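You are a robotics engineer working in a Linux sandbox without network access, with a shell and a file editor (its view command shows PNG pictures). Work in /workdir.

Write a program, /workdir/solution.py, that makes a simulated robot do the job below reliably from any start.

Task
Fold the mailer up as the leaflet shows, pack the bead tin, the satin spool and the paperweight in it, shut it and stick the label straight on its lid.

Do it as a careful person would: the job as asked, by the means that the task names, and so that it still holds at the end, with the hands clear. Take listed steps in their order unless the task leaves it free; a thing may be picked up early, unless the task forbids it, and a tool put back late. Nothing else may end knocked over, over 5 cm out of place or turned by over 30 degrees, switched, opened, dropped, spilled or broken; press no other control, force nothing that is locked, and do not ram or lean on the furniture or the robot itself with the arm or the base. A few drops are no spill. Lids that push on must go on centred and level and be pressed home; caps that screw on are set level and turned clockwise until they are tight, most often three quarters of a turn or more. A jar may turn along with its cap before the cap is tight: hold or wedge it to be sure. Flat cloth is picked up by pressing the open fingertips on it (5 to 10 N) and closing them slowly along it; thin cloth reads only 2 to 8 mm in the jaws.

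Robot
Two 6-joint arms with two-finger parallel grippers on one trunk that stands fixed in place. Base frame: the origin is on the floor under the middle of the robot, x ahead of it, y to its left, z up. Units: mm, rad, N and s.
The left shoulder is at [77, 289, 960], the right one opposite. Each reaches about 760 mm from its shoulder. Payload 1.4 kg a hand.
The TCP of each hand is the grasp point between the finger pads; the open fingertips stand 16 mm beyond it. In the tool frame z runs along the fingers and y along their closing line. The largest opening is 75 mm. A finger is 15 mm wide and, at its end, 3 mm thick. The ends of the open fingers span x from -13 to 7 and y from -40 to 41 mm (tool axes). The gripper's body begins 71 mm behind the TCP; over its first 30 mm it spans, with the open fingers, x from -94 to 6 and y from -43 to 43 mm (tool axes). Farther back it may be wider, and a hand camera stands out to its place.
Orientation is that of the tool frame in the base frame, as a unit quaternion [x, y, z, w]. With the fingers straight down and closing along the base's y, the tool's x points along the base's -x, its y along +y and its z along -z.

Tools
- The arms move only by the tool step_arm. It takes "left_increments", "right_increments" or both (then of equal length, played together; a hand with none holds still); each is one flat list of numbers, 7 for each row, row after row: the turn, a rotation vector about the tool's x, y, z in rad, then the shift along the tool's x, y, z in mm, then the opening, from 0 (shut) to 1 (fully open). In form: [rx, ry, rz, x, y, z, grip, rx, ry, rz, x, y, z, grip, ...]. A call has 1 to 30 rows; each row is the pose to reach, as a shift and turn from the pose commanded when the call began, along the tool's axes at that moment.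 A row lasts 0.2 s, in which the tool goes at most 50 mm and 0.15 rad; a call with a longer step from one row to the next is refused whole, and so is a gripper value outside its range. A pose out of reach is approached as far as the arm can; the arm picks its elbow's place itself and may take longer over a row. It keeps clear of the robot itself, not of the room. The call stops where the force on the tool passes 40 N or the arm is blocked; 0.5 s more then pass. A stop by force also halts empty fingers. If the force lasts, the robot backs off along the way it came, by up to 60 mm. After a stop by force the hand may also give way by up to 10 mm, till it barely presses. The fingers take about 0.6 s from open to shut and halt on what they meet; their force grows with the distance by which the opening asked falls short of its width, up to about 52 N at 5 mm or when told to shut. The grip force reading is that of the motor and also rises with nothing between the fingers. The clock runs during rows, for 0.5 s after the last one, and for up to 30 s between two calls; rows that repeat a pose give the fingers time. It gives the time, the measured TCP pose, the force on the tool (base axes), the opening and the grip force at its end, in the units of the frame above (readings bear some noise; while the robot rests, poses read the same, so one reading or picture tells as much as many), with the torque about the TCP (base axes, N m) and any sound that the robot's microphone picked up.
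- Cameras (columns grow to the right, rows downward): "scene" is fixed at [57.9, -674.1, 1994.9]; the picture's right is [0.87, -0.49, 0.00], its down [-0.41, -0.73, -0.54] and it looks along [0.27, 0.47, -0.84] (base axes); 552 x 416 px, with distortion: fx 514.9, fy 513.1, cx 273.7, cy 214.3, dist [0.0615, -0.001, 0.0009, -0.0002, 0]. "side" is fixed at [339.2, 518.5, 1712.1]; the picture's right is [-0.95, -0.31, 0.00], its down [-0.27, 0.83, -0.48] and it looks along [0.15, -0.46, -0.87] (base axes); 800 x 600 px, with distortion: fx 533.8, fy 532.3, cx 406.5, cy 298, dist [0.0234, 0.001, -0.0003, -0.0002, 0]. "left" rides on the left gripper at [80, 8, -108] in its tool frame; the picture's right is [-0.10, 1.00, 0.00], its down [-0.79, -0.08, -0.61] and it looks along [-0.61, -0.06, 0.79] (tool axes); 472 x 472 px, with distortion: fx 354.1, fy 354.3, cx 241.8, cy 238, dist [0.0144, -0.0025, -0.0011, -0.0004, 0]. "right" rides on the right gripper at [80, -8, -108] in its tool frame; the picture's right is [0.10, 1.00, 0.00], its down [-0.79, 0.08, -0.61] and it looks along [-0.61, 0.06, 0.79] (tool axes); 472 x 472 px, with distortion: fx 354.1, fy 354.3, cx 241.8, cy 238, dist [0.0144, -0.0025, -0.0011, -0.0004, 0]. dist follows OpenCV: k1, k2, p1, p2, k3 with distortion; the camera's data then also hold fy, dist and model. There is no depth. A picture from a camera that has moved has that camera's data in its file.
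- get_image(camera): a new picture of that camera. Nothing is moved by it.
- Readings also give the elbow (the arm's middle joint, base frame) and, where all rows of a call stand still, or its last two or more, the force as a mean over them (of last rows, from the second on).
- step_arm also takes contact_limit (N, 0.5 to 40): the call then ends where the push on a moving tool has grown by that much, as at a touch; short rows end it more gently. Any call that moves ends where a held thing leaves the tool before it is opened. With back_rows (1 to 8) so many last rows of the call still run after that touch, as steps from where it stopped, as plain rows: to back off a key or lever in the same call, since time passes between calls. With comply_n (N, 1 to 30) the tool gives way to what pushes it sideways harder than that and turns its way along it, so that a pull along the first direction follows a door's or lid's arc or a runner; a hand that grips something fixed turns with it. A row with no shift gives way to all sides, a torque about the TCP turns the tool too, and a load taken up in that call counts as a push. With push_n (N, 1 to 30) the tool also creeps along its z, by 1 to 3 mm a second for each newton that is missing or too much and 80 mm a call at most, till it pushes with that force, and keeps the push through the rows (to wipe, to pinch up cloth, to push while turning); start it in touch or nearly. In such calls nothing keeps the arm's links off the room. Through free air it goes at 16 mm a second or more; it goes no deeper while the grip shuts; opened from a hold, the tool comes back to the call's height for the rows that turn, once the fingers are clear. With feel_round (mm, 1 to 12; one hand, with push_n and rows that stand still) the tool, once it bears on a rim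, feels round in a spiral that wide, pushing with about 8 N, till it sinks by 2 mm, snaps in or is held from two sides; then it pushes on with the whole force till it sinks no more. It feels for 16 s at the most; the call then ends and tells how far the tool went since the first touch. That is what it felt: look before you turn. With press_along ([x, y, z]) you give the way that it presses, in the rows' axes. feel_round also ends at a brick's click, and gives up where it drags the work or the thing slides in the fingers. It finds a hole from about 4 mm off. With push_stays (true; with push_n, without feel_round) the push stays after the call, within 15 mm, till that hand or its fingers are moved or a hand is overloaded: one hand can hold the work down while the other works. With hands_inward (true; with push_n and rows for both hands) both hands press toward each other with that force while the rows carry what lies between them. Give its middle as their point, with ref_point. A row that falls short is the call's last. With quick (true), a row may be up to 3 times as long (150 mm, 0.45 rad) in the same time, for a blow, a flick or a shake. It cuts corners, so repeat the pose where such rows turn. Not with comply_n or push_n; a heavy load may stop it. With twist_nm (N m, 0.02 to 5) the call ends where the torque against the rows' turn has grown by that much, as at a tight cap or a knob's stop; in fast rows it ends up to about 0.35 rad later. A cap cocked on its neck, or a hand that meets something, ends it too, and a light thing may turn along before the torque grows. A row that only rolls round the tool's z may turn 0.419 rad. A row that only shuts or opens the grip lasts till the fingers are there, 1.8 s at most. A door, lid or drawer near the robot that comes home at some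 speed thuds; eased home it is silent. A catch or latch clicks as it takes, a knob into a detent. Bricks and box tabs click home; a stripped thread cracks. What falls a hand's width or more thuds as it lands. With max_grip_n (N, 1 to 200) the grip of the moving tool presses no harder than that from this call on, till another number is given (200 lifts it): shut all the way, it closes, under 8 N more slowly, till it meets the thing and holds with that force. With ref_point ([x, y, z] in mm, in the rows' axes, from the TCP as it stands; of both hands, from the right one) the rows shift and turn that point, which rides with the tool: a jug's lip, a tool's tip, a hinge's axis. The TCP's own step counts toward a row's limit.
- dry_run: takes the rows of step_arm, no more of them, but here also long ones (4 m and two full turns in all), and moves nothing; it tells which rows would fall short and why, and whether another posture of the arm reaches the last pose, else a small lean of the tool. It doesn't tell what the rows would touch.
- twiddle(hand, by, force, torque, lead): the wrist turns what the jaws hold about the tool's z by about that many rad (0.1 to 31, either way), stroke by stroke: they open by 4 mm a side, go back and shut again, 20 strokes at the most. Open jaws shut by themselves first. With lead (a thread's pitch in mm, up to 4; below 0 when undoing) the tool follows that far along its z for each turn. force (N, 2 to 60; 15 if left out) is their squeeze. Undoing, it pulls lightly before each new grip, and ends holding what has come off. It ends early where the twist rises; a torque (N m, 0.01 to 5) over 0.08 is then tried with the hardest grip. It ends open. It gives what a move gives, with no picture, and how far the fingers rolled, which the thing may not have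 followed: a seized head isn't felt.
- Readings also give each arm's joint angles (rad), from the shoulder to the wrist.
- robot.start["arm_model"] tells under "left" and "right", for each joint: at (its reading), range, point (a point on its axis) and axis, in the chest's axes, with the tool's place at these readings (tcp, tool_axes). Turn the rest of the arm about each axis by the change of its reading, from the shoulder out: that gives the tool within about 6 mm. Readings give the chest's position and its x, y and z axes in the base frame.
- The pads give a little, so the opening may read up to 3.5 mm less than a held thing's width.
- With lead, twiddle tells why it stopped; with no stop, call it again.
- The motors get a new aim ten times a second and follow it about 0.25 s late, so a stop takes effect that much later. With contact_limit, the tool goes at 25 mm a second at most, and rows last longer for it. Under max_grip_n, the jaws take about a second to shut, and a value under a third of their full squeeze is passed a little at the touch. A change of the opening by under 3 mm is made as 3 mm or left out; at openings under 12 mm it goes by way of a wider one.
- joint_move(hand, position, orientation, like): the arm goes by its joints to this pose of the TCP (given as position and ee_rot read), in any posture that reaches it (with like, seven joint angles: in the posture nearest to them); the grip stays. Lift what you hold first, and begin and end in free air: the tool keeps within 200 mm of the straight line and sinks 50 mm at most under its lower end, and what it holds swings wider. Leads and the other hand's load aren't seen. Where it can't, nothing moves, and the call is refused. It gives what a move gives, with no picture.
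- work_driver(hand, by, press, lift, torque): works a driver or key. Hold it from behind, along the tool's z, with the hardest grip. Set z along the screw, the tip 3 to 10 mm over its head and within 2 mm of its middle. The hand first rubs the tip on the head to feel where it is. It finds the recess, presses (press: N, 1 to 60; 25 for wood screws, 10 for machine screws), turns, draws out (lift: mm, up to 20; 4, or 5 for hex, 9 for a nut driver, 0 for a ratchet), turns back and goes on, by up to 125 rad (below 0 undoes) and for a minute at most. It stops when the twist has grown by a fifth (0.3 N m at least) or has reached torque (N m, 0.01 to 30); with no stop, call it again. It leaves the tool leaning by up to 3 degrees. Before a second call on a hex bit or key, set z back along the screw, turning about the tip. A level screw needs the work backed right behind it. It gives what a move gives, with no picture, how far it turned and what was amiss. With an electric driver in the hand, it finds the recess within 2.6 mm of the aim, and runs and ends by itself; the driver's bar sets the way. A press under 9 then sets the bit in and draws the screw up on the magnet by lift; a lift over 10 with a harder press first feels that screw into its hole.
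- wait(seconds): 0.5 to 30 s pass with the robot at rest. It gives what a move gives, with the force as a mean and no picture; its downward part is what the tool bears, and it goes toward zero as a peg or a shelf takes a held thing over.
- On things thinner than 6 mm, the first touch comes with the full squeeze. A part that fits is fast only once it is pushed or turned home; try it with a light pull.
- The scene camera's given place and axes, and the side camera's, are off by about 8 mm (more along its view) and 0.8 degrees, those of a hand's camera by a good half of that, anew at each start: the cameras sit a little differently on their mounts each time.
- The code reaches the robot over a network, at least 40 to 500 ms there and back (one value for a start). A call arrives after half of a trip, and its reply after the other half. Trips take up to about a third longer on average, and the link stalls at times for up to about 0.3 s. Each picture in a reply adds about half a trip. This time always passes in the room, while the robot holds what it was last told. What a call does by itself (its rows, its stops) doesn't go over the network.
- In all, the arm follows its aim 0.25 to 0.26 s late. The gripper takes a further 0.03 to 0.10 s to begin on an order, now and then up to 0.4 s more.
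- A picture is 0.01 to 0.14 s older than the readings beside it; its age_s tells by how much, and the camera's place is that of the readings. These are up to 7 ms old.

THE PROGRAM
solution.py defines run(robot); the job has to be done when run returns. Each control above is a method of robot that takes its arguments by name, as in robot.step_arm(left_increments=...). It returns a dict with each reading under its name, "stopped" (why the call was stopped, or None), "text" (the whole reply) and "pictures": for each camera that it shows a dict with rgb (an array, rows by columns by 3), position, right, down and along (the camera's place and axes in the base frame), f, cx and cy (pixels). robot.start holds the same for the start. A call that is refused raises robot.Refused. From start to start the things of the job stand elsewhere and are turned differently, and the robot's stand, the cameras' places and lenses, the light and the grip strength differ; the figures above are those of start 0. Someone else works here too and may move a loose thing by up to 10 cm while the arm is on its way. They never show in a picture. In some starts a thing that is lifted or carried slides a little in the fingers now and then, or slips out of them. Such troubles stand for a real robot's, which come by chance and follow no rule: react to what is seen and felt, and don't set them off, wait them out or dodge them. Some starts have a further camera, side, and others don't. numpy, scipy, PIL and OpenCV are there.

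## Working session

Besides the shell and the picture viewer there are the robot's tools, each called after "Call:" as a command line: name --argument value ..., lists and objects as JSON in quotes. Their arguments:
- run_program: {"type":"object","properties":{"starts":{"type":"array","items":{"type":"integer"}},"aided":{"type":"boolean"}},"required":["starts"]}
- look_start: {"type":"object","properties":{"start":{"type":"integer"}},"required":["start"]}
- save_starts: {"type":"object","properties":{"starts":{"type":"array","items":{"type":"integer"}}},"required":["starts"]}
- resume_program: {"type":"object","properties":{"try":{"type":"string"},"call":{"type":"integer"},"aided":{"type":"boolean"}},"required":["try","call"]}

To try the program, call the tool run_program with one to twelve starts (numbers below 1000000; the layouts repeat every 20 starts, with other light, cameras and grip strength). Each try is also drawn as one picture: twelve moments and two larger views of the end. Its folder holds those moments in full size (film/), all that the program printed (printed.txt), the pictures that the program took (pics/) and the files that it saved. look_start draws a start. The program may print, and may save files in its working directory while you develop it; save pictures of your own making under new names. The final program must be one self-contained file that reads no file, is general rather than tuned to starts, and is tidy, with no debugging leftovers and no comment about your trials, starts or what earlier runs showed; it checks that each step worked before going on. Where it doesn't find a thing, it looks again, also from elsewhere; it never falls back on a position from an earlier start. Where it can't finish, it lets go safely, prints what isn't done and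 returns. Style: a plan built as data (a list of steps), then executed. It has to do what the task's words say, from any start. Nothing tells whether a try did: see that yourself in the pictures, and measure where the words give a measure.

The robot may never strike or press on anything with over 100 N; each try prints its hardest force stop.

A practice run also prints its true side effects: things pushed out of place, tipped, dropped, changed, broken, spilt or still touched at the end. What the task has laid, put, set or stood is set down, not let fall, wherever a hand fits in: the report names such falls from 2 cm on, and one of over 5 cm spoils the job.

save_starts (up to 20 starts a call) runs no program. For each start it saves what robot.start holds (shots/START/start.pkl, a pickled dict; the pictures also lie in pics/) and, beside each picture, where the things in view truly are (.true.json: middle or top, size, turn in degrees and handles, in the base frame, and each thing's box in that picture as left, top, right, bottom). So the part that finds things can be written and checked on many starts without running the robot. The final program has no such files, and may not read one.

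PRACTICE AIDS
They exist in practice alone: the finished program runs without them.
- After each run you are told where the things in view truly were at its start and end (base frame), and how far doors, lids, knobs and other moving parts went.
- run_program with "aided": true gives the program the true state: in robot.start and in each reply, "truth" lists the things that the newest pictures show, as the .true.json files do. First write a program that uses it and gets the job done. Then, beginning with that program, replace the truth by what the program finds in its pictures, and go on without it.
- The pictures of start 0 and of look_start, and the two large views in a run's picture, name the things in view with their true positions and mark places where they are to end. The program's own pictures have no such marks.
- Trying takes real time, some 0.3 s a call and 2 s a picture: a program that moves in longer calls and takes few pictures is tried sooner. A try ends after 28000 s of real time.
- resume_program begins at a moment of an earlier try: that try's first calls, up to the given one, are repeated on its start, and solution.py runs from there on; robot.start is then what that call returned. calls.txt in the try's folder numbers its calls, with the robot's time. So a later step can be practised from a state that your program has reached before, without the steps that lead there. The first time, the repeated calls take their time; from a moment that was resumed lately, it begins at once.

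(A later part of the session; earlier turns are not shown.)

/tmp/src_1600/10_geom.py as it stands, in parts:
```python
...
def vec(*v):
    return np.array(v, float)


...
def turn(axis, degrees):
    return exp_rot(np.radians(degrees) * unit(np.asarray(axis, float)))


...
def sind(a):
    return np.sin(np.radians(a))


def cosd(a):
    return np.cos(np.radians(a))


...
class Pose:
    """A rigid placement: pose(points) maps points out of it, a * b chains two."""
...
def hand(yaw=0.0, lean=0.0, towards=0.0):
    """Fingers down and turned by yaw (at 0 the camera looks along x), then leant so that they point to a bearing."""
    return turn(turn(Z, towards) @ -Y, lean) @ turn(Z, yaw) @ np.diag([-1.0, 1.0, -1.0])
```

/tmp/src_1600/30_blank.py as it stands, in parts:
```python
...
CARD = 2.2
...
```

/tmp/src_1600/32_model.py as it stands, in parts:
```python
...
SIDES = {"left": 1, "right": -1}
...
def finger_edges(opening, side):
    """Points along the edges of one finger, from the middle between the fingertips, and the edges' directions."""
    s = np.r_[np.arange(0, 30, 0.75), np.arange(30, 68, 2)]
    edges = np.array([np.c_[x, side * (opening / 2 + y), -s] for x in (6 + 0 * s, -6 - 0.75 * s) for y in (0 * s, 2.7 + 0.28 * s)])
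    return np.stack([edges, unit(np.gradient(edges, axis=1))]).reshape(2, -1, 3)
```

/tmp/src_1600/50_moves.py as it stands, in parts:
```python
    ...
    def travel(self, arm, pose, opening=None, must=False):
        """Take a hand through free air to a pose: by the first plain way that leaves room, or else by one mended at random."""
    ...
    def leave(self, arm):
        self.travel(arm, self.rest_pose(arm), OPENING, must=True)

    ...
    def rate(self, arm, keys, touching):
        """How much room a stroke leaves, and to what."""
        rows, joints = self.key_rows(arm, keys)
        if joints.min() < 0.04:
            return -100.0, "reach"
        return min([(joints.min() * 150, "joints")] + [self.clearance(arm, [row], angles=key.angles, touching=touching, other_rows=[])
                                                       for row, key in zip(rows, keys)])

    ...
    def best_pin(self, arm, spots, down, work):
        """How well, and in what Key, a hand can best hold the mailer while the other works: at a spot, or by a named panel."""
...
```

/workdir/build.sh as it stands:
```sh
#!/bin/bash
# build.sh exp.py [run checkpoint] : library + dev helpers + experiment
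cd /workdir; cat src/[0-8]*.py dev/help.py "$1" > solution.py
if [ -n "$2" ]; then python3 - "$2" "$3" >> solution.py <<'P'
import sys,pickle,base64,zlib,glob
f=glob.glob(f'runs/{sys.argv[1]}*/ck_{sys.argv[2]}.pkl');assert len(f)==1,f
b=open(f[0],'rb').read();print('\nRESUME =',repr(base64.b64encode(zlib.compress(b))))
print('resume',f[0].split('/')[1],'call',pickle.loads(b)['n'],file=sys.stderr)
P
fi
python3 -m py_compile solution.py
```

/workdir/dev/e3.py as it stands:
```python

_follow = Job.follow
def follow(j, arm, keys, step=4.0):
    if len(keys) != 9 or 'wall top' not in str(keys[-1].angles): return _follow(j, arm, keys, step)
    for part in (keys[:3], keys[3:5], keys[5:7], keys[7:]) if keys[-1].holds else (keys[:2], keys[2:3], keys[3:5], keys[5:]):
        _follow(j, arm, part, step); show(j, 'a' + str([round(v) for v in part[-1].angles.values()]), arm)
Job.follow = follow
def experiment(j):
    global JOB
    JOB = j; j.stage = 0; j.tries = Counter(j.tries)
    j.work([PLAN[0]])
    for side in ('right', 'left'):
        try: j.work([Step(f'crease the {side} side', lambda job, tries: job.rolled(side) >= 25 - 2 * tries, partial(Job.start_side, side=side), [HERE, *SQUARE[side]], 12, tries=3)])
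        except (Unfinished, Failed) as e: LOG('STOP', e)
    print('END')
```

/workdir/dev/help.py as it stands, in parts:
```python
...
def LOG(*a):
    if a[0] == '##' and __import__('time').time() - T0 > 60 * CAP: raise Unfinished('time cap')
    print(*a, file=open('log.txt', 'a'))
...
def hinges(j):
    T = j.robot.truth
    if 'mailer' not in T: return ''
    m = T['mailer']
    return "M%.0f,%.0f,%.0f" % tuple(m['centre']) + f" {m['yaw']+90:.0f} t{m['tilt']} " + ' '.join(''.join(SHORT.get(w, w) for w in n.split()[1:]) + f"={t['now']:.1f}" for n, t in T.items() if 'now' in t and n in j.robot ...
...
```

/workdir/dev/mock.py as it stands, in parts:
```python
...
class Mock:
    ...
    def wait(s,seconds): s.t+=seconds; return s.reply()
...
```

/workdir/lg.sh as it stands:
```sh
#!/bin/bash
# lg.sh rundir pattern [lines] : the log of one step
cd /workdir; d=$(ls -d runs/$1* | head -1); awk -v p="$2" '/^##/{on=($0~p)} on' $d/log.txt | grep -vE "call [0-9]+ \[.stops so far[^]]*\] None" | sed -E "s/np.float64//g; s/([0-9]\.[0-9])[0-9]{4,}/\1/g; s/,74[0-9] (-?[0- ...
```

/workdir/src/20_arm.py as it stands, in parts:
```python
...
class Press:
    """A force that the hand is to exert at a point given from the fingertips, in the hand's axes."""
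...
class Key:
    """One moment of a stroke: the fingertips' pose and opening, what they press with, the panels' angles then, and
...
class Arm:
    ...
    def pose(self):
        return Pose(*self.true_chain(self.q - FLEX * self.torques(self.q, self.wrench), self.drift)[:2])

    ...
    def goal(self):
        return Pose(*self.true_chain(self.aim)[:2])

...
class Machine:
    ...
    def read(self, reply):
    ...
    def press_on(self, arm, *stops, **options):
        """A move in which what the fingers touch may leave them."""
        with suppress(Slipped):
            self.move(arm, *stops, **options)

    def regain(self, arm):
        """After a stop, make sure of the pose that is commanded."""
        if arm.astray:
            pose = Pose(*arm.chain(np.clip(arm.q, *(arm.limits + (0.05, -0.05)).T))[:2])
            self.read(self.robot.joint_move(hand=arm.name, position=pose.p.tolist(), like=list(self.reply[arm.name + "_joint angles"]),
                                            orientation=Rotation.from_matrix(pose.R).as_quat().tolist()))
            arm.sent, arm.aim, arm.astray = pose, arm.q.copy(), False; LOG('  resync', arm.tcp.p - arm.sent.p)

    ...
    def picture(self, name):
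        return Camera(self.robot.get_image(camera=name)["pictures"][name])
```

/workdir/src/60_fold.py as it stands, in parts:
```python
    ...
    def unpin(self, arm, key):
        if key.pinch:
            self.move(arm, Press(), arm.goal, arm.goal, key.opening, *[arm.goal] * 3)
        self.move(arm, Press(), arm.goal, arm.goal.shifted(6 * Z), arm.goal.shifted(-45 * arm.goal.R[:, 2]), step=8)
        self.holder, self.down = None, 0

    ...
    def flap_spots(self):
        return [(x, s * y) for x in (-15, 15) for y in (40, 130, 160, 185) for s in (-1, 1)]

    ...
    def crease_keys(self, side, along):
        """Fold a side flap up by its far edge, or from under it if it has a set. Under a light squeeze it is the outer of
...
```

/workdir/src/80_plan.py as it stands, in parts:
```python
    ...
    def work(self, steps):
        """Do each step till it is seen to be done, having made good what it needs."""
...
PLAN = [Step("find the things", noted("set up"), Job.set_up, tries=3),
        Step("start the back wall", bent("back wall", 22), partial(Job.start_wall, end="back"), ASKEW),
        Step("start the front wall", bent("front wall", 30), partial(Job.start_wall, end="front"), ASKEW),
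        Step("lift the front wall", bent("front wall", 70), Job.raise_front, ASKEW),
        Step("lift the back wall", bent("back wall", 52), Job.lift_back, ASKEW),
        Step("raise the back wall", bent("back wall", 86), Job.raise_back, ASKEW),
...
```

```bash
cd /workdir && sed -n 1,60p src/30_blank.py; sed -n 1,136p src/32_model.py | grep -n "def finger_edges" -A14; grep -n "def hand_balls" -A32 src/32_model.py; X="^ (look|lag)" W=230 ./lg.sh 100_start71 'left side 0' 24 | grep -v " a\["
```

```text
# ---------------------------------------------------------------- the mailer
# Its frame: the origin is under the middle of the floor, x points to the lid, y to the left.

CARD = 2.2
HALF_X, HALF_Y, WALL, LID = 54.0, 88.3, 63.0, 104.5
EAR_Y, WING_Y, ROLL = 84.7, 76.5, 6.7
# Cut edges of the left half of the flat blank, with the card on their right.
CUTS = [[(-106.6, 0), (-108, 5.4), (-112, 9.4), (-117.4, 10.8), (-117.4, 86)],
        [(-115, 89), (-114, 108.6), (-99.1, 135.1), (-61, 135.1)], [(-55.8, 137), (-55.8, 151)],
        [(-51.6, 160), (-48.6, 219.4), (-41, 219.4)], [(-15, 219.4), (15, 219.4)], [(41, 219.4), (48.6, 219.4), (51.6, 160)],
        [(55.8, 151), (55.8, 137)], [(61, 135.1), (99.1, 135.1), (114, 108.6), (115, 92)],
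        [(122.2, 92), (129.4, 103), (138.7, 113), (162.8, 131), (196.1, 131), (214.9, 78.2)],
        [(226, 72.8), (265, 72.5), (278.5, 58), (278.5, 0)]]
SLOTS = [[(x, 79.9), (x + 21.1, 79.9), (x + 21.1, 83.5), (x, 83.5), (x, 79.9)] for x in (17.7, -38.8)]


def edge_points(lines, spacing=3.0):
    """Points on the top face along these cuts and their mirror images, with the cuts' directions and outward normals."""
    points, along = [], []
    for line in lines:
        for a, b in zip(np.array(line), np.array(line)[1:]):
            n = max(1, int(np.linalg.norm(b - a) / spacing))
            points += [(*(a + (b - a) * (i + 1) / (n + 1)), CARD) for i in range(n)]
            along += [(*unit(b - a), 0)] * n
    return [np.vstack([v, v * vec(1, -1, 1)]) for v in (np.array(points), np.array(along), np.cross(Z, along))]


FLAT_EDGES = edge_points(CUTS + SLOTS)


def flat_edges(camera, blank, reach):
    """The flat blank's edges that a picture shows: points in the blank's frame, pixels and normals."""
    points, along, outward = FLAT_EDGES
    heights, pixels, normals = camera.steps(camera.pink, blank(points), along @ blank.R.T, outward @ blank.R.T, reach)
    return [values[heights > 0.2] for values in (points, pixels, normals)]


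def place_camera(camera, blank, seeds, reaches, spread=(0.04, 8.0)):
    """Move a camera till the flat blank's outline fits its picture: (share of the edges that fit, camera, edges)."""
    def moved(v):
        return camera.at(camera.pose * Pose(v[3:] * spread[1], exp_rot(v[:3] * spread[0])))

    fits = []
    for v in seeds:
        for reach in reaches:
            points, pixels, normals = flat_edges(moved(v), blank, reach)
            fit = least_squares(lambda v: np.r_[((moved(v).project(blank(points)) - pixels) * normals).sum(axis=1),
                                                v * min(1, reach / 12)], v, loss="cauchy", f_scale=reach / 5, max_nfev=6)
            v = fit.x
        good = np.abs(fit.fun[:-6]) < 1.2
        in_view = np.sum(moved(v).sample(camera.free, blank(FLAT_EDGES[0])[None]) > 0)
        fits.append((good.sum() / max(in_view, 120), moved(v), (points[good], pixels[good], normals[good])))
        if fits[-1][0] > 0.85:
            break
    return max(fits, key=lambda fit: fit[0])


# ---------------------------------------------------------------- calibration
132:def finger_edges(opening, side):
133-    """Points along the edges of one finger, from the middle between the fingertips, and the edges' directions."""
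134-    s = np.r_[np.arange(0, 30, 0.75), np.arange(30, 68, 2)]
135-    edges = np.array([np.c_[x, side * (opening / 2 + y), -s] for x in (6 + 0 * s, -6 - 0.75 * s) for y in (0 * s, 2.7 + 0.28 * s)])
136-    return np.stack([edges, unit(np.gradient(edges, axis=1))]).reshape(2, -1, 3)
94:def hand_balls(side):
95-    """Balls that fill a shut hand, from its fingertips: x, y, z, radius, and the share of the opening they move by."""
96-    balls = [(x, s * r, z, r, s / 2) for z, r, n in ((-13, 3.3, 3), (-23, 4.7, 3), (-35, 6.5, 3), (-49, 9, 3), (-63, 12, 3))
97-             for x in np.linspace(0.75 * z - 6 + r, 6 - r, n) for s in (-1, 1)]
98-    balls += [(x, s * 32, -85, 11, s / 8) for x in (-83, -55, -28, -1) for s in (-1, 0, 1)]
99-    balls += [(-44, 0, z, 30, 0) for z in (-120, -150)] + [(88, side * 8, -131, 21, 0), (55, side * 5, -118, 14, 0), (20, 0, -110, 16, 0)]
100-    return np.array(balls)
101-
102-
103-FINGER_BALLS = 30                                   # how many of them belong to the fingers
104-COARSE = np.r_[0, 1, 4, 5, 12, 13, 16, 17, 24:62]   # those that matter to the other arm
105-
106-
107-def arm_balls(arm, rows, sent=False):
108-    """Centres (row, ball, 3) and radii of the balls that fill a hand and its arm: as they are, or as commanded."""
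109-    q = np.array([row[0] for row in rows])
110-    tip, R, joints, axes = arm.true_chain(q)
111-    if sent:
112-        tip, R, joints, axes = arm.chain(q + arm.give(q, np.array([row[2] for row in rows])))
113-        tip = tip + R @ TIP
114-    balls, openings = hand_balls(arm.side), OPENING * np.array([row[1] for row in rows])
115-    local = balls[:, :3] + openings[:, None, None] * balls[:, 4:] * Y
116-    wrist = tip - R @ vec(44, 0, 182)
117-    links = [tip - R @ vec(0, 0, 5 if arm.load else 100), wrist, joints[:, 4], joints[:, 4] + 0.8 * (joints[:, 4] - wrist), (wrist + joints[:, 3]) / 2]
118-    links += [joints[:, a] + t * (joints[:, a - 1] - joints[:, a]) for a in (3, 2) for t in (0, 0.2, 0.4, 0.6, 0.8)]
119-    centres = np.concatenate([tip[:, None] + local @ R.swapaxes(1, 2), np.stack(links, axis=1)], axis=1)
120-    return centres, np.r_[balls[:, 3], arm.load, 32, 32, 42, 34, np.full(10, 40.0)]
121-
122-
123-def gap(mine, theirs):
124-    """For each row of one set of balls, the least gap to any row of another. Balls that add nothing are left out."""
125-    (centres, radii), (others, sizes) = [(c[:, COARSE], r[COARSE]) for c, r in (mine, theirs)]
126-    others = np.c_[others.reshape(-1, 3), np.tile(sizes, len(others))]
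## crease the left side 0 call 173
 stroke ['left inner wall'] (-inf,) () [(-26, 'feeder', 1), (-27, 'feeder', 0), (-27, 'feeder', 2)]
 option [321.7 85.9] -9 inf
 pin right [15. -40. 3.8] 60.0 [-0. -1. -0.3] [0. 0.3 -1. ] twist 0.34 (62, 'other arm')
 stroke ['left inner wall'] ((-15.8), 0) ((-15.8), 'feeder') [(-16, 'feeder', 0), (-16, 'feeder', 1), (-16, 'feeder', 2)]
 option [310. 80.] -20 115.1
 pin right [15. -40. 2.2] 0 [-0.9 0.5 0. ] [0. 0. -1.] twist 0.34 (65, 'stand')
 stroke ['left inner wall'] ((-6.0), 1) ((-6.0), 'feeder') [(-6, 'feeder', 1), (-16, 'feeder', 0), (-26, 'feeder', 2)]
 option [325. 90.] -20 34.3
 pin right [15. -40. 3.8] 60.0 [-0. -1. -0.3] [0. 0.3 -1. ] twist 0.34 (62, 'other arm')
 stroke ['left inner wall'] ((-0.2), 1) ((-0.2), 'feeder') [(0, 'feeder', 1), (-12, 'feeder', 0), (-16, 'feeder', 2)]
 option [310. 80.] -24 16.3
 stroke ['left inner wall'] (-inf,) () [(-21, 'feeder', 2), (-31, 'feeder', 0), (-34, 'feeder', 1)]
 option [330. 90.] 12 inf
 pin right [15. -40. 2.2] 60.0 [-0.5 0.9 0. ] [0. 0. -1.] twist 0.34 (74, 'back wall')
 stroke ['left inner wall'] ((-16.5), 0) ((-16.5), 'stand') [(-17, 'stand', 0), (-22, 'stand', 2), (-22, 'feeder', 1)]
 option [335. 90.] 18 123.6
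 pin right [15. -40. 3.8] 60.0 [-0. -1. -0.3] [0. 0.3 -1. ] twist 0.34 (62, 'other arm')
 stroke ['left inner wall'] ((-15.8), 0) ((-15.8), 'feeder') [(-16, 'feeder', 0), (-16, 'feeder', 1), (-16, 'feeder', 2)]
 option [310. 80.] -20 115.1
 shift [310. 80.] -24 slide 0
 state 
 pin right [15. -40. 4.1] 0 [-0. -1. -0.3] [0. 0.3 -1. ] twist 0.34 (66, 'stand')
 stroke ['left inner wall'] ((-9.5), 1) ((-9.5), 'feeder') [(-10, 'feeder', 1), (-15, 'feeder', 0), (-15, 'feeder', 2)]
```

```bash
cd /workdir && sed -n 1,28p src/20_arm.py; sed -n 58,290p src/20_arm.py
```

```text
# ---------------------------------------------------------------- arms

TIP = vec(0, 0, 16)                 # the fingertips, from the TCP
PAD = vec(0, 0, -11)                # where the pads bear, from the fingertips
OPENING = 75.0
PINS = 60.0, 32.0                   # the openings of a hand that holds the mailer down
STICTION = vec(2, 6, 4, 4, 4, 4) / 1000       # how far each joint stays behind its aim
STIFFNESS = vec(75, 75, 72, 15.5, 11, 10) * 1000    # of the motors, in N mm a rad
FLEX = vec(2, 0.8, 2.2, 5, 9, 10) / 1e6             # of the links, which the readings don't show, in rad a N mm
BACKLASH = vec(2, 1, 0, 0, 0.3, 0.3) / 1000   # how far each link stays behind its motor
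# What is calibrated, as (expected value, spread): joint zeros; turn and shift of the camera's mount; turn and shift of
# the arm's foot; give of the joints under the arm's weight.
ARM_PRIOR = np.array([(0, .03)] * 3 + [(0, .07)] * 3 + [(0, .005)] * 3 + [(0, 3.5)] * 3 + [(0, .01), (-.015, .015), (0, .03)]
                     + [(0, 20)] * 3 + [(.006, .005), (.025, .012), (.13, .05), (.22, .08)]).T


class Press:
    """A force that the hand is to exert at a point given from the fingertips, in the hand's axes."""

    def __init__(self, force=(0, 0, 0), at=(0, 0, 0), torque=(0, 0, 0)):
        self.force, self.at, self.torque = np.array([force, at, torque], float)

    def wrench(self, pose):
        return np.r_[self.force, np.cross(pose.R @ self.at, self.force) + self.torque]


        self.joints = [i for i, a in enumerate(model["axis"]) if np.any(a)]
        self.zero, self.limits = np.array(model["at"])[self.joints], np.array(model["range"])[self.joints]
        self.limits[2, 0] = max(self.limits[2, 0], 0.3)      # the elbow is never to be straight
        self.points = chest(model["point"])[self.joints]
        self.axes = unit(np.array(model["axis"])[self.joints] @ chest.R.T)
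        self.cross = np.array([np.cross(np.eye(3), a) for a in self.axes])
        self.tool = chest * Pose(model["tcp"], Rotation.from_matrix(np.array(model["tool_axes"]).T).as_matrix())
        self.mount = self.tool.inv() * Camera(start["pictures"][name]).pose
        self.errors = ARM_PRIOR[0].copy()
        self.q = self.zero.copy()           # as last read
        self.aim = self.zero.copy()         # where the joints should be
        self.sent = self.tool               # the pose last commanded
        self.drift = np.zeros(6)            # which way each joint last went, -1 to 1
        self.grip = 1.0
        self.astray = False                 # whether a stop has left the commanded pose in doubt
        self.load = 0.0                     # the radius of what the fingers carry
        self.wrench = np.zeros(6)           # the force and torque that the hand is told to exert

    def chain(self, q):
        """TCP place and axes, joint places and joint axes, for any array of joint readings."""
        R, t = np.eye(3), np.zeros(3)
        points, axes = np.empty(q.shape + (3,)), np.empty(q.shape + (3,))
        d = (q - self.zero)[..., None, None]
        turns = np.eye(3) + np.sin(d) * self.cross + (1 - np.cos(d)) * (self.cross @ self.cross)
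        for j in range(6):
            points[..., j, :], axes[..., j, :] = R @ self.points[j] + t, R @ self.axes[j]
            R = R @ turns[..., j, :, :]
            t = points[..., j, :] - R @ self.points[j]
        return R @ self.tool.p + t, R @ self.tool.R, points, axes

    def true_chain(self, q, drift=0.0, errors=None):
        """The same for the true arm, with the fingertips' place for the TCP's."""
        e = self.errors if errors is None else errors
        p, R, points, axes = self.chain(q)
        load = np.zeros(q.shape)
        for centre, last, mass in ((points[..., 2, :], 2, 1.5), (points[..., 3, :], 3, 1.2), (p - R @ vec(44, 0, 110), 5, 1)):
            arm = centre[..., None, :] - points[..., :last, :]
            load[..., :last] += mass * (arm[..., 0] * axes[..., :last, 1] - arm[..., 1] * axes[..., :last, 0]) / 1000
        p, R, points, axes = self.chain(q + e[:6] + load * np.r_[0, e[18:22], 0] - drift * BACKLASH)
        foot, about = exp_rot(e[12:15]), vec(380, 100, TABLE)
        shift = about - foot @ about + e[15:18]
        return (p + R @ TIP) @ foot.T + shift, foot @ R, points @ foot.T + shift, axes @ foot.T

    def true_mount(self, errors=None):
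        """The camera, from the fingertips."""
        e = self.errors if errors is None else errors
        return Pose(self.mount.p + e[9:12] - TIP, exp_rot(e[6:9]) @ self.mount.R)

    def torques(self, q, wrench):
        tip, _, points, axes = self.true_chain(q)
        return (np.cross(axes, tip[..., None, :] - points) * wrench[..., None, :3] + axes * wrench[..., None, 3:]).sum(axis=-1)

    def give(self, q, wrench):
        """How far the joints' aims must lead for the hand to exert this."""
        return self.torques(q, wrench) * (1 / STIFFNESS + FLEX)

    @property
    def pose(self):
        return Pose(*self.true_chain(self.q - FLEX * self.torques(self.q, self.wrench), self.drift)[:2])

    @property
    def felt(self):
        """The force that the fingertips exert, from how far the joints are behind their aims."""
        torques = (self.aim + self.give(self.aim, self.wrench) - self.q) * STIFFNESS
        levers = self.torques(self.q, np.eye(6)[:3]).T
        weights = 1 / (STICTION * STIFFNESS + 0.1 * np.abs(torques))
        return np.linalg.lstsq(levers * weights[:, None], torques * weights, rcond=None)[0]

    @property
    def goal(self):
        return Pose(*self.true_chain(self.aim)[:2])

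    def solve(self, poses, q=None):
        """Joint readings that bring the fingertips to these poses, and how far each is from the joints' ends."""
        p, R = np.array([a.p for a in poses]), np.array([a.R for a in poses])
        q = np.broadcast_to(self.aim if q is None else q, (len(poses), 6)).copy()
        size, busy = np.full(len(q), np.inf), np.arange(len(q))
        for _ in range(40):
            at, axes_at, points, axes = self.true_chain(q[busy])
            miss = np.c_[(p[busy] - at) / 200, log_rot(R[busy] @ axes_at.swapaxes(1, 2))]
            before, size[busy] = size[busy], np.linalg.norm(miss, axis=1)
            J = np.concatenate([np.cross(axes, at[:, None] - points) / 200, axes], axis=2)
            damping = (1e-4 + 0.05 * size[busy])[:, None, None] * np.eye(6)
            step = np.linalg.solve(J @ J.swapaxes(1, 2) + damping, J @ miss[..., None])[..., 0]
            q[busy] += step / np.maximum(1, np.abs(step).max(axis=1, keepdims=True) / 0.4)
            busy = busy[(size[busy] > 2e-4) & (size[busy] < 0.97 * before)]
            if not len(busy):
                break
        room = np.minimum(q - self.limits[:, 0], self.limits[:, 1] - q)
        return q, np.where(size < 2e-3, room.min(axis=1), -1.0)

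    def posture(self, poses):
        """Solve from the arm's usual posture, turned towards each pose."""
        d = np.array([a.p for a in poses]) - self.points[0]
        q = np.tile(vec(0, 0.7, 1.4, 0.9, 1.57, 0), (len(poses), 1))
        q[:, 0] = np.arctan2(d[:, 1], d[:, 0]) * self.axes[0, 2]
        return self.solve(poses, q)

    def nearest(self, pose, q):
        """Joint readings, off their ends, that bring the fingertips to a pose with the hand leaning as little as may be."""
        def miss(q):
            p, R = self.true_chain(q)[:2]
            return np.r_[p - pose.p, 40 * log_rot(pose.R @ R.T)]

        bounds = (self.limits + (0.04, -0.04)).T
        fit = least_squares(miss, np.clip(q, *bounds), bounds=bounds)
        if np.linalg.norm(fit.fun) > 10:
            raise Failed(f"the {self.name} hand cannot reach {pose.p.round()}")
        return fit.x

    def line(self, *stops, step=30.0, swing=7.0):
        """Rows along straight lines. A stop is a pose, or else an opening in mm or a Press for the poses after it."""
        poses, grips, wrenches, last, grip, wrench, press = [], [], [], self.goal, self.grip, self.wrench, None
        for stop in stops:
            if isinstance(stop, Press):
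                press = stop
            elif not isinstance(stop, Pose):
                grip = min(1.0, stop / OPENING)
            else:
                after = wrench if press is None else press.wrench(stop)
                angle = np.degrees(np.linalg.norm(log_rot(last.R.T @ stop.R)))
                n = int(np.ceil(max(np.linalg.norm(stop.p - last.p) / step, angle / swing, np.abs(after - wrench)[:3].max() / 4, 1e-3)))
                poses += [last.towards(stop, (i + 1) / n) for i in range(n)]
                grips += [grip] * n
                wrenches += list(np.linspace(wrench, after, n + 1)[1:])
                last, wrench = stop, after
        q, room = self.posture(poses)
        for i in np.nonzero(room < 0.04)[0]:
            q[i] = self.nearest(poses[i], q[i - 1] if i else self.aim)
        return list(zip(q, grips, wrenches))

    def sweep(self, pose, opening=None):
        """Rows that turn the joints evenly to a pose."""
        (q,), (room,) = self.posture([pose])
        return self.sweep_joints(q if room > 0.04 else self.nearest(pose, q), opening=opening)

    def sweep_joints(self, *stops, opening=None, pace=0.075):
        """Rows that turn the joints evenly through these readings, easing off and in. The opening changes on the way."""
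        grip, path = self.grip if opening is None else min(1.0, opening / OPENING), np.array([self.aim, *stops])
        gone = np.r_[0, np.cumsum((np.abs(np.diff(path, axis=0)) * vec(1, 1, 1, 0.8, 0.8, 0.7)).max(axis=1) + 1e-6)]
        t = np.linspace(0, 1, 4 + int(gone[-1] / pace))[1:]
        way = np.transpose([np.interp(t * t * (3 - 2 * t) * gone[-1], gone, j) for j in path.T])
        return [(q, grip if share > 0.45 else self.grip, np.zeros(6)) for q, share in zip(way, t)]

    def commands(self, rows):
        """The TCP poses to send for these rows: ahead of their aims by what the joints stick and give."""
        out, aim, drift, last = [], self.aim, self.drift, self.sent
        for q, grip, wrench in rows:
            drift = np.clip(drift + (q - aim) / 0.002, -1, 1)
            pose = Pose(*self.chain(np.clip(q + drift * STICTION + self.give(q, wrench), *(self.limits + (0.015, -0.015)).T))[:2])
            n = int(max(np.linalg.norm(pose.p - last.p) / 48, np.linalg.norm(log_rot(last.R.T @ pose.R)) / 0.145)) + 1
            out += [(last.towards(pose, (i + 1) / n), grip, q, drift, wrench) for i in range(n)]
            aim, last = q, pose
        return out


class Machine:
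    """The robot: plays rows on both arms and keeps their state."""

    def __init__(self, robot):
        self.robot, self.reply, self.clicks = robot, robot.start, 0
        self.left, self.right = self.arms = [Arm(robot.start, name) for name in ("left", "right")]
        self.read(robot.start)

    def read(self, reply):
        self.reply = reply
        for arm in self.arms:
            tcp = Pose(reply[arm.name + "_position"], Rotation.from_quat(reply[arm.name + "_ee_rot"]).as_matrix())
            arm.q = np.array(reply[arm.name + "_joint angles"])[arm.joints]
            p, R, points, axes = arm.chain(arm.q)
            J = np.c_[np.cross(axes, p - points) / 0.1, axes / 0.001].T
            miss = np.r_[(tcp.p - p) / 0.1, log_rot(tcp.R @ R.T) / 0.001]
            arm.q += np.linalg.solve(J.T @ J + np.eye(6) / 0.001 ** 2, J.T @ miss)
            arm.tcp, arm.opening, arm.squeeze = tcp, reply[arm.name + "_opening"], reply[arm.name + "_finger_force"]

    def play(self, rows, **options):
        """Play {arm: rows} together; the shorter list waits at its end."""
        plans = {arm: arm.commands(r) for arm, r in rows.items()}
        count = max(map(len, plans.values()))
        for first in range(0, count, 30):
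            args = {}
            for arm, plan in plans.items():
                part = (plan + plan[-1:] * count)[first:min(count, first + 30)]
                steps = [(arm.sent.inv() * pose, grip) for pose, grip, *_ in part]
                args[arm.name + "_increments"] = [float(v) for s, grip in steps for v in (*log_rot(s.R), *s.p, grip)]
                arm.sent, arm.grip, arm.aim, arm.drift, arm.wrench = part[-1]
            self.read(self.robot.step_arm(**args, **options))
            short = re.search(r"out of reach.*?row (\d+)", self.reply["text"])
            self.clicks += self.reply["text"].partition("heard:")[2].split("\n")[0].count("click")
            if self.reply["stopped"] or short:
                for arm in self.arms:
                    if self.reply["stopped"] and (arm in plans or arm.name in self.reply["stopped"]):
                        arm.sent, arm.aim, arm.wrench, arm.astray = arm.tcp, arm.q.copy(), np.zeros(6), True
                    elif arm in plans:
                        arm.sent, arm.grip, arm.aim, arm.drift, arm.wrench = plans[arm][np.clip(first + int(short[1]) - 2, 0, len(plans[arm]) - 1)]
                        arm.astray = True
                if "held thing left" in str(self.reply["stopped"]):
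                    raise Slipped(self.reply["stopped"])
                raise Failed(f"the arm stopped short: {self.reply['stopped'] or 'out of reach'}")

    def move(self, arm, *stops, step=30.0, swing=7.0, **options):
        self.play({arm: arm.line(*stops, step=step, swing=swing)}, **options)

    def press_on(self, arm, *stops, **options):
        """A move in which what the fingers touch may leave them."""
        with suppress(Slipped):
            self.move(arm, *stops, **options)

    def regain(self, arm):
        """After a stop, make sure of the pose that is commanded."""
        if arm.astray:
            pose = Pose(*arm.chain(np.clip(arm.q, *(arm.limits + (0.05, -0.05)).T))[:2])
            self.read(self.robot.joint_move(hand=arm.name, position=pose.p.tolist(), like=list(self.reply[arm.name + "_joint angles"]),
                                            orientation=Rotation.from_matrix(pose.R).as_quat().tolist()))
            arm.sent, arm.aim, arm.astray = pose, arm.q.copy(), False; LOG('  resync', arm.tcp.p - arm.sent.p)

    def settle(self):
        """Wait till the arms, in free air, have stopped swinging."""
        for arm in self.arms:
            with suppress(self.robot.Refused):
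                self.regain(arm)
        for _ in range(5):
            before = np.array([arm.q for arm in self.arms])
            self.read(self.robot.wait(seconds=0.6))
            if np.abs(before - [arm.q for arm in self.arms]).max() < 0.0015:
                break
        for arm in self.arms:
            if np.abs(arm.q - arm.aim).max() > 0.012: LOG('  off aim', arm.name, (arm.q - arm.aim) * 1000)

    def picture(self, name):
        return Camera(self.robot.get_image(camera=name)["pictures"][name])
```

```bash
cd /workdir && grep -n "wall top\|inner wall" src/32_model.py | head; ls runs/100_start62/pics | head -30 | tr '\n' ' '; X="^ (look|lag)" W=160 ./lg.sh 100_start60 'left side 0' 40 | grep "stroke\|shift" | tail -3; grep -h -A6 "^## crease the left" runs/098*/log.txt | grep -v "pin\|option" | cut -c1-170 | head -14
```

```text
20:                ("wall top", side + " outer wall", (0, 151.3), [(-53, 151.3), (-52, 158), (52, 158), (53, 151.3)]),
21:                ("inner wall", side + " wall top", (0, 158), [(-51.6, 158), (-48.6, 219.4), (48.6, 219.4), (51.6, 158)]),
000_left.json 000_left.png 000_right.json 000_right.png 000_scene.json 000_scene.png 000_side.json 000_side.png 002_scene.json 002_scene.png 003_side.json 003_side.png 008_left.json 008_left.png 012_left.json 012_left.png 016_left.json 016_left.png 020_left.json 020_left.png 025_left.json 025_left.png 029_left.json 029_left.png 034_left.json 034_left.png 038_left.json 038_left.png 041_left.json 041_left.png  stroke ['left inner wall'] ((4.3), 2) ((4.3), 'feeder') [(4, 'feeder', 2), (-2, 'feeder', 0), (-9, 'feeder', 1)]
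## crease the left side 0 call 148
  stroke ['left inner wall'] (16, 1) (np.float64(22.276105420407724), 'feeder') [(22, 'feeder', 1), (-14, 'feeder', 0)]
153 caught l at[24.3 208.  22.7] err[0.3 4.4 -1.3] felt[-0. -7.5 0. ] op24.5 | M337,164,741 -7 t0 Low=1.4 Lwt=7.4 Liw=7.2
154 a[35] l at[24.3 202.1 35.5] err[0.3 5.5 -1.8] felt[0.1 -6.9 -1. ] op24.6 | M337,164,741 -7 t0 Lwt=14.0 Liw=14.1
--
## crease the left side 0 call 104
  stroke ['left inner wall'] (-inf,) () [(-54, 'trunk', 1), (-88, 'trunk', 0)]
  stroke ['left inner wall'] (np.float64(11.996934130623071), 1) (np.float64(11.996934130623071), 'joints') [(12, 'joints', 1), (-16, 'feeder', 0)]
 shift [310. 240.] -20 None 999
--
## crease the left side 1 call 109
  stroke ['left inner wall'] (-inf,) () [(-54, 'trunk', 1), (-88, 'trunk', 0)]
  stroke ['left inner wall'] (np.float64(12.31392522432545), 1) (np.float64(12.31392522432545), 'joints') [(12, 'joints', 1), (-16, 'feeder', 0)]
 shift [310. 240.] -20 None 999
```

```bash
cd /workdir && python3 - <<'P'
import cv2,glob,numpy as np
fs=sorted(glob.glob('runs/100_start62/pics/0[0-7]*_right.png'))[1:10]
im=[cv2.resize(cv2.imread(f),None,fx=0.9,fy=0.9) for f in fs][:9]
while len(im)<9: im.append(im[0]*0)
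cv2.imwrite('/tmp/a.png',np.vstack([np.hstack(im[i:i+3]) for i in (0,3,6)])); print(fs)
P
```

```text
['runs/100_start62/pics/053_right.png', 'runs/100_start62/pics/059_right.png', 'runs/100_start62/pics/063_right.png', 'runs/100_start62/pics/068_right.png', 'runs/100_start62/pics/072_right.png', 'runs/100_start62/pics/075_right.png', 'runs/100_start62/pics/079_right.png']
```

View /tmp/a.png

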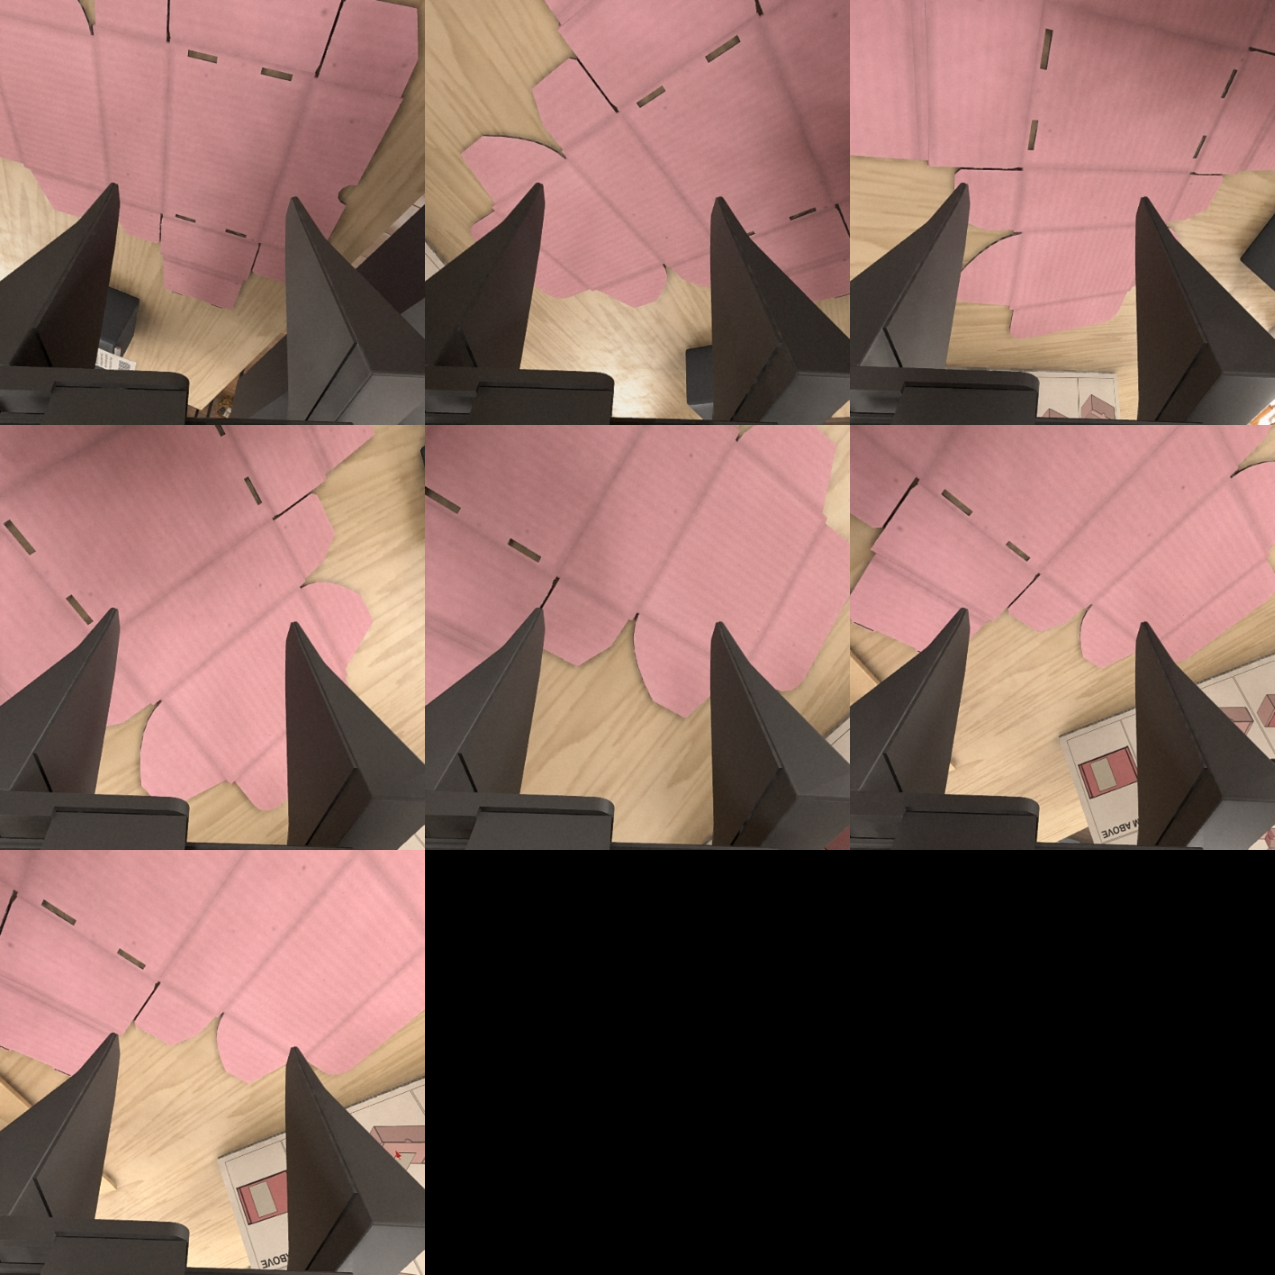

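```bash
cd /workdir && python3 - <<'P'
import cv2,glob,numpy as np
a=cv2.imread('runs/100_start62/pics/053_right.png')[280:360,165:285]; b=cv2.imread('runs/100_start62/pics/079_right.png')[190:270,0:120]
c=cv2.imread('runs/100_start62/pics/075_right.png')[180:260,0:120]
cv2.imwrite('/tmp/a.png',np.hstack([cv2.resize(x,None,fx=4,fy=4,interpolation=cv2.INTER_CUBIC) for x in (a,b,c)]))
P
```

```text
(no output)
```

View /tmp/a.png

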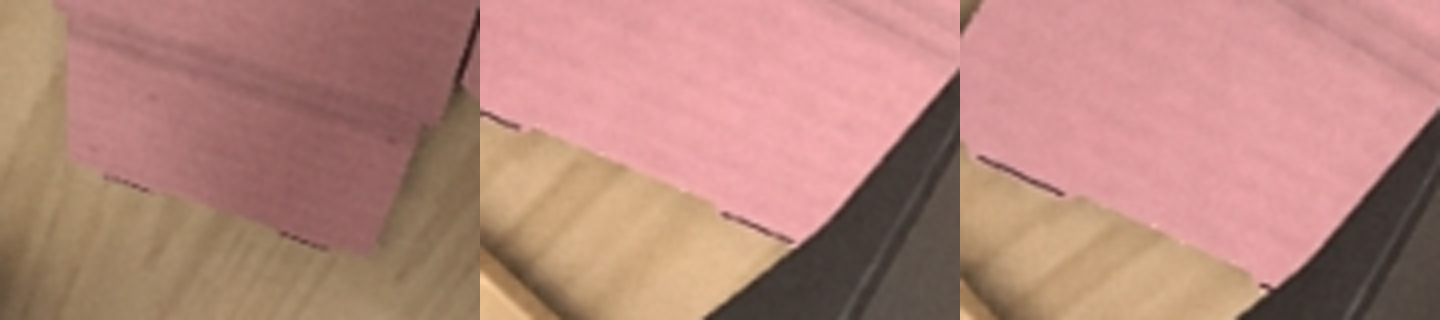

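```bash
cd /workdir && export OMP_NUM_THREADS=1 OPENBLAS_NUM_THREADS=1 && grep -n "^def hand(" -A6 src/10_geom.py; cp dev/e3.py dev/e3_whole_crease.py; cat > dev/e4.py <<'P'

def hold_test(j, side, kind, lean, opening, S, along=0):
    s, arm = SIDES[side], getattr(j, side)
    R = turn(Y, lean) @ hand(-90 * s if kind == 'pad' else 180 if kind == 'tab2' else 0)
    corner = vec(0, opening / 2 * np.sign(R[0, 1]), 0) if kind == 'pad' else vec(-6 if kind == 'tab2' else 6, 0, 0)
    pts = np.vstack([finger_edges(opening, f)[0] for f in (-1, 1)])
    h0 = -((pts - corner) @ R.T)[:, 2].min()
    crease = j.crease(side + ' wall top', along)
    def key(a, out=0, up=0, S=0, down=0, L=0, op=opening):
        radial = vec(cosd(a), 0, sind(a)); edge = np.interp(a, (0, 35), (68, 70.5)) * radial + vec(out, 0, up - CARD / 2 + h0)
        return Key(crease * Pose(edge - R @ corner, R), op, Press(crease.R @ (L * np.cross(radial, Y) - S * radial - down * Z), corner), {side + ' wall top': a})
    tab = kind.startswith('tab'); o = 8 if tab else 5
    keys = [key(0, o, 30), key(0, o, 5), key(0, o), key(0, o, 0, 0, 4)]
    if tab: keys += [key(0, 0, 0, 4, 3)] * 3
    else: keys += [key(0, 0, 0, 11, 4)] * 2
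    up = [key(a, 0, 0, S if tab else np.interp(a, (0, 7, 25), (9, 8, S)), 0, 2 * a / 35, 0 if tab else opening) for a in (0, 7, 14, 20, 25)]
    room = j.rate(arm, keys + up, [side + ' inner wall'])
    if room[0] < 2: LOG('TEST', kind, lean, 'no room', room); return
    j.travel(arm, keys[0].pose, opening)
    extra = ''
    if tab:
        j.follow(arm, keys[1:]); j.press_on(arm, 0.0, *[arm.goal] * 6, max_grip_n=15); extra = f'op {arm.opening} sq {arm.squeeze}'
        j.follow(arm, up, step=8)
    else: j.follow(arm, keys[1:] + up, step=8)
    out = []
    for n in range(6):
        e = arm.pose.p - arm.goal.p; out.append(f'{np.linalg.norm(e):.0f}')
        T = j.robot.truth
        if np.linalg.norm(e) > 11 and not tab: break
        j.read(j.robot.wait(seconds=1))
    if tab: j.picture('scene'); extra += f' then op {arm.opening} ' + hinges(j)
    LOG('TEST', kind, lean, opening, 'S', S, 'held', n, out, extra)
    op = 0 if tab else opening
    j.follow(arm, [key(10, 0, 0, 1, op=op), key(3, op=op)], step=8)
    j.press_on(arm, opening, *[arm.goal] * 3, max_grip_n=200)
    j.follow(arm, [key(3, 8), key(3, 8, 30)], step=10)

def experiment(j):
    global JOB
    JOB = j; j.stage = 0; j.tries = Counter(j.tries)
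    j.work([PLAN[0]])
    side = 'right'; work = j.crease_keys(side, 0)
    pin = j.best_pin(j.left, j.flap_spots(), 16, work)[1]; j.pin(j.left, pin, 16)
    for S in (4.3, 8):
        for kind, lean, opening in (('pad', 17, 24), ('pad', 10, 24), ('pad', 6, 55), ('pad', 3.5, 70), ('side', -3, 16), ('side', 2, 16)):
            try: hold_test(j, side, kind, lean, opening, S)
            except Failed as e: LOG('TEST fail', kind, e); j.regain(j.right)
    for kind, lean in (('tab', -3), ('tab2', 3)):
        try: hold_test(j, side, kind, lean, 34, 1, 28.2)
        except Failed as e: LOG('TEST fail', kind, e); j.regain(j.right)
    j.unpin(j.left, pin); j.leave(j.right); j.leave(j.left)
    print('END')
P
./build.sh dev/e4.py; MD=/tmp/mock1 python3 dev/mock.py 3 | tail -3; grep  "TEST\|Error" /tmp/mock1/log.txt | cut -c1-150
```

```text
105:def hand(yaw=0.0, lean=0.0, towards=0.0):
106-    """Fingers down and turned by yaw (at 0 the camera looks along x), then leant so that they point to a bearing."""
107-    return turn(turn(Z, towards) @ -Y, lean) @ turn(Z, yaw) @ np.diag([-1.0, 1.0, -1.0])
END
mock 3 t 235 cpu 5 ok
TEST pad 17 24 S 4.3 held 5 ['0', '0', '0', '0', '0', '0'] 
TEST pad 10 24 S 4.3 held 5 ['0', '0', '0', '0', '0', '0'] 
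TEST pad 6 55 S 4.3 held 5 ['0', '0', '0', '0', '0', '0'] 
TEST pad 3.5 70 S 4.3 held 5 ['0', '0', '0', '0', '0', '0'] 
TEST side -3 no room (-100.0, 'reach')
TEST side 2 16 S 4.3 held 5 ['0', '0', '0', '0', '0', '0'] 
TEST pad 17 24 S 8 held 5 ['0', '0', '0', '0', '0', '0'] 
TEST pad 10 24 S 8 held 5 ['0', '0', '0', '0', '0', '0'] 
TEST pad 6 55 S 8 held 5 ['0', '0', '0', '0', '0', '0'] 
TEST pad 3.5 70 S 8 held 5 ['0', '0', '0', '0', '0', '0'] 
TEST side -3 no room (-100.0, 'reach')
TEST side 2 16 S 8 held 5 ['0', '0', '0', '0', '0', '0'] 
TEST tab -3 34 S 1 held 5 ['0', '0', '0', '0', '0', '0'] op 48 sq 0 then op 48 
TEST tab2 3 34 S 1 held 5 ['0', '0', '0', '0', '0', '0'] op 48 sq 0 then op 48 
```

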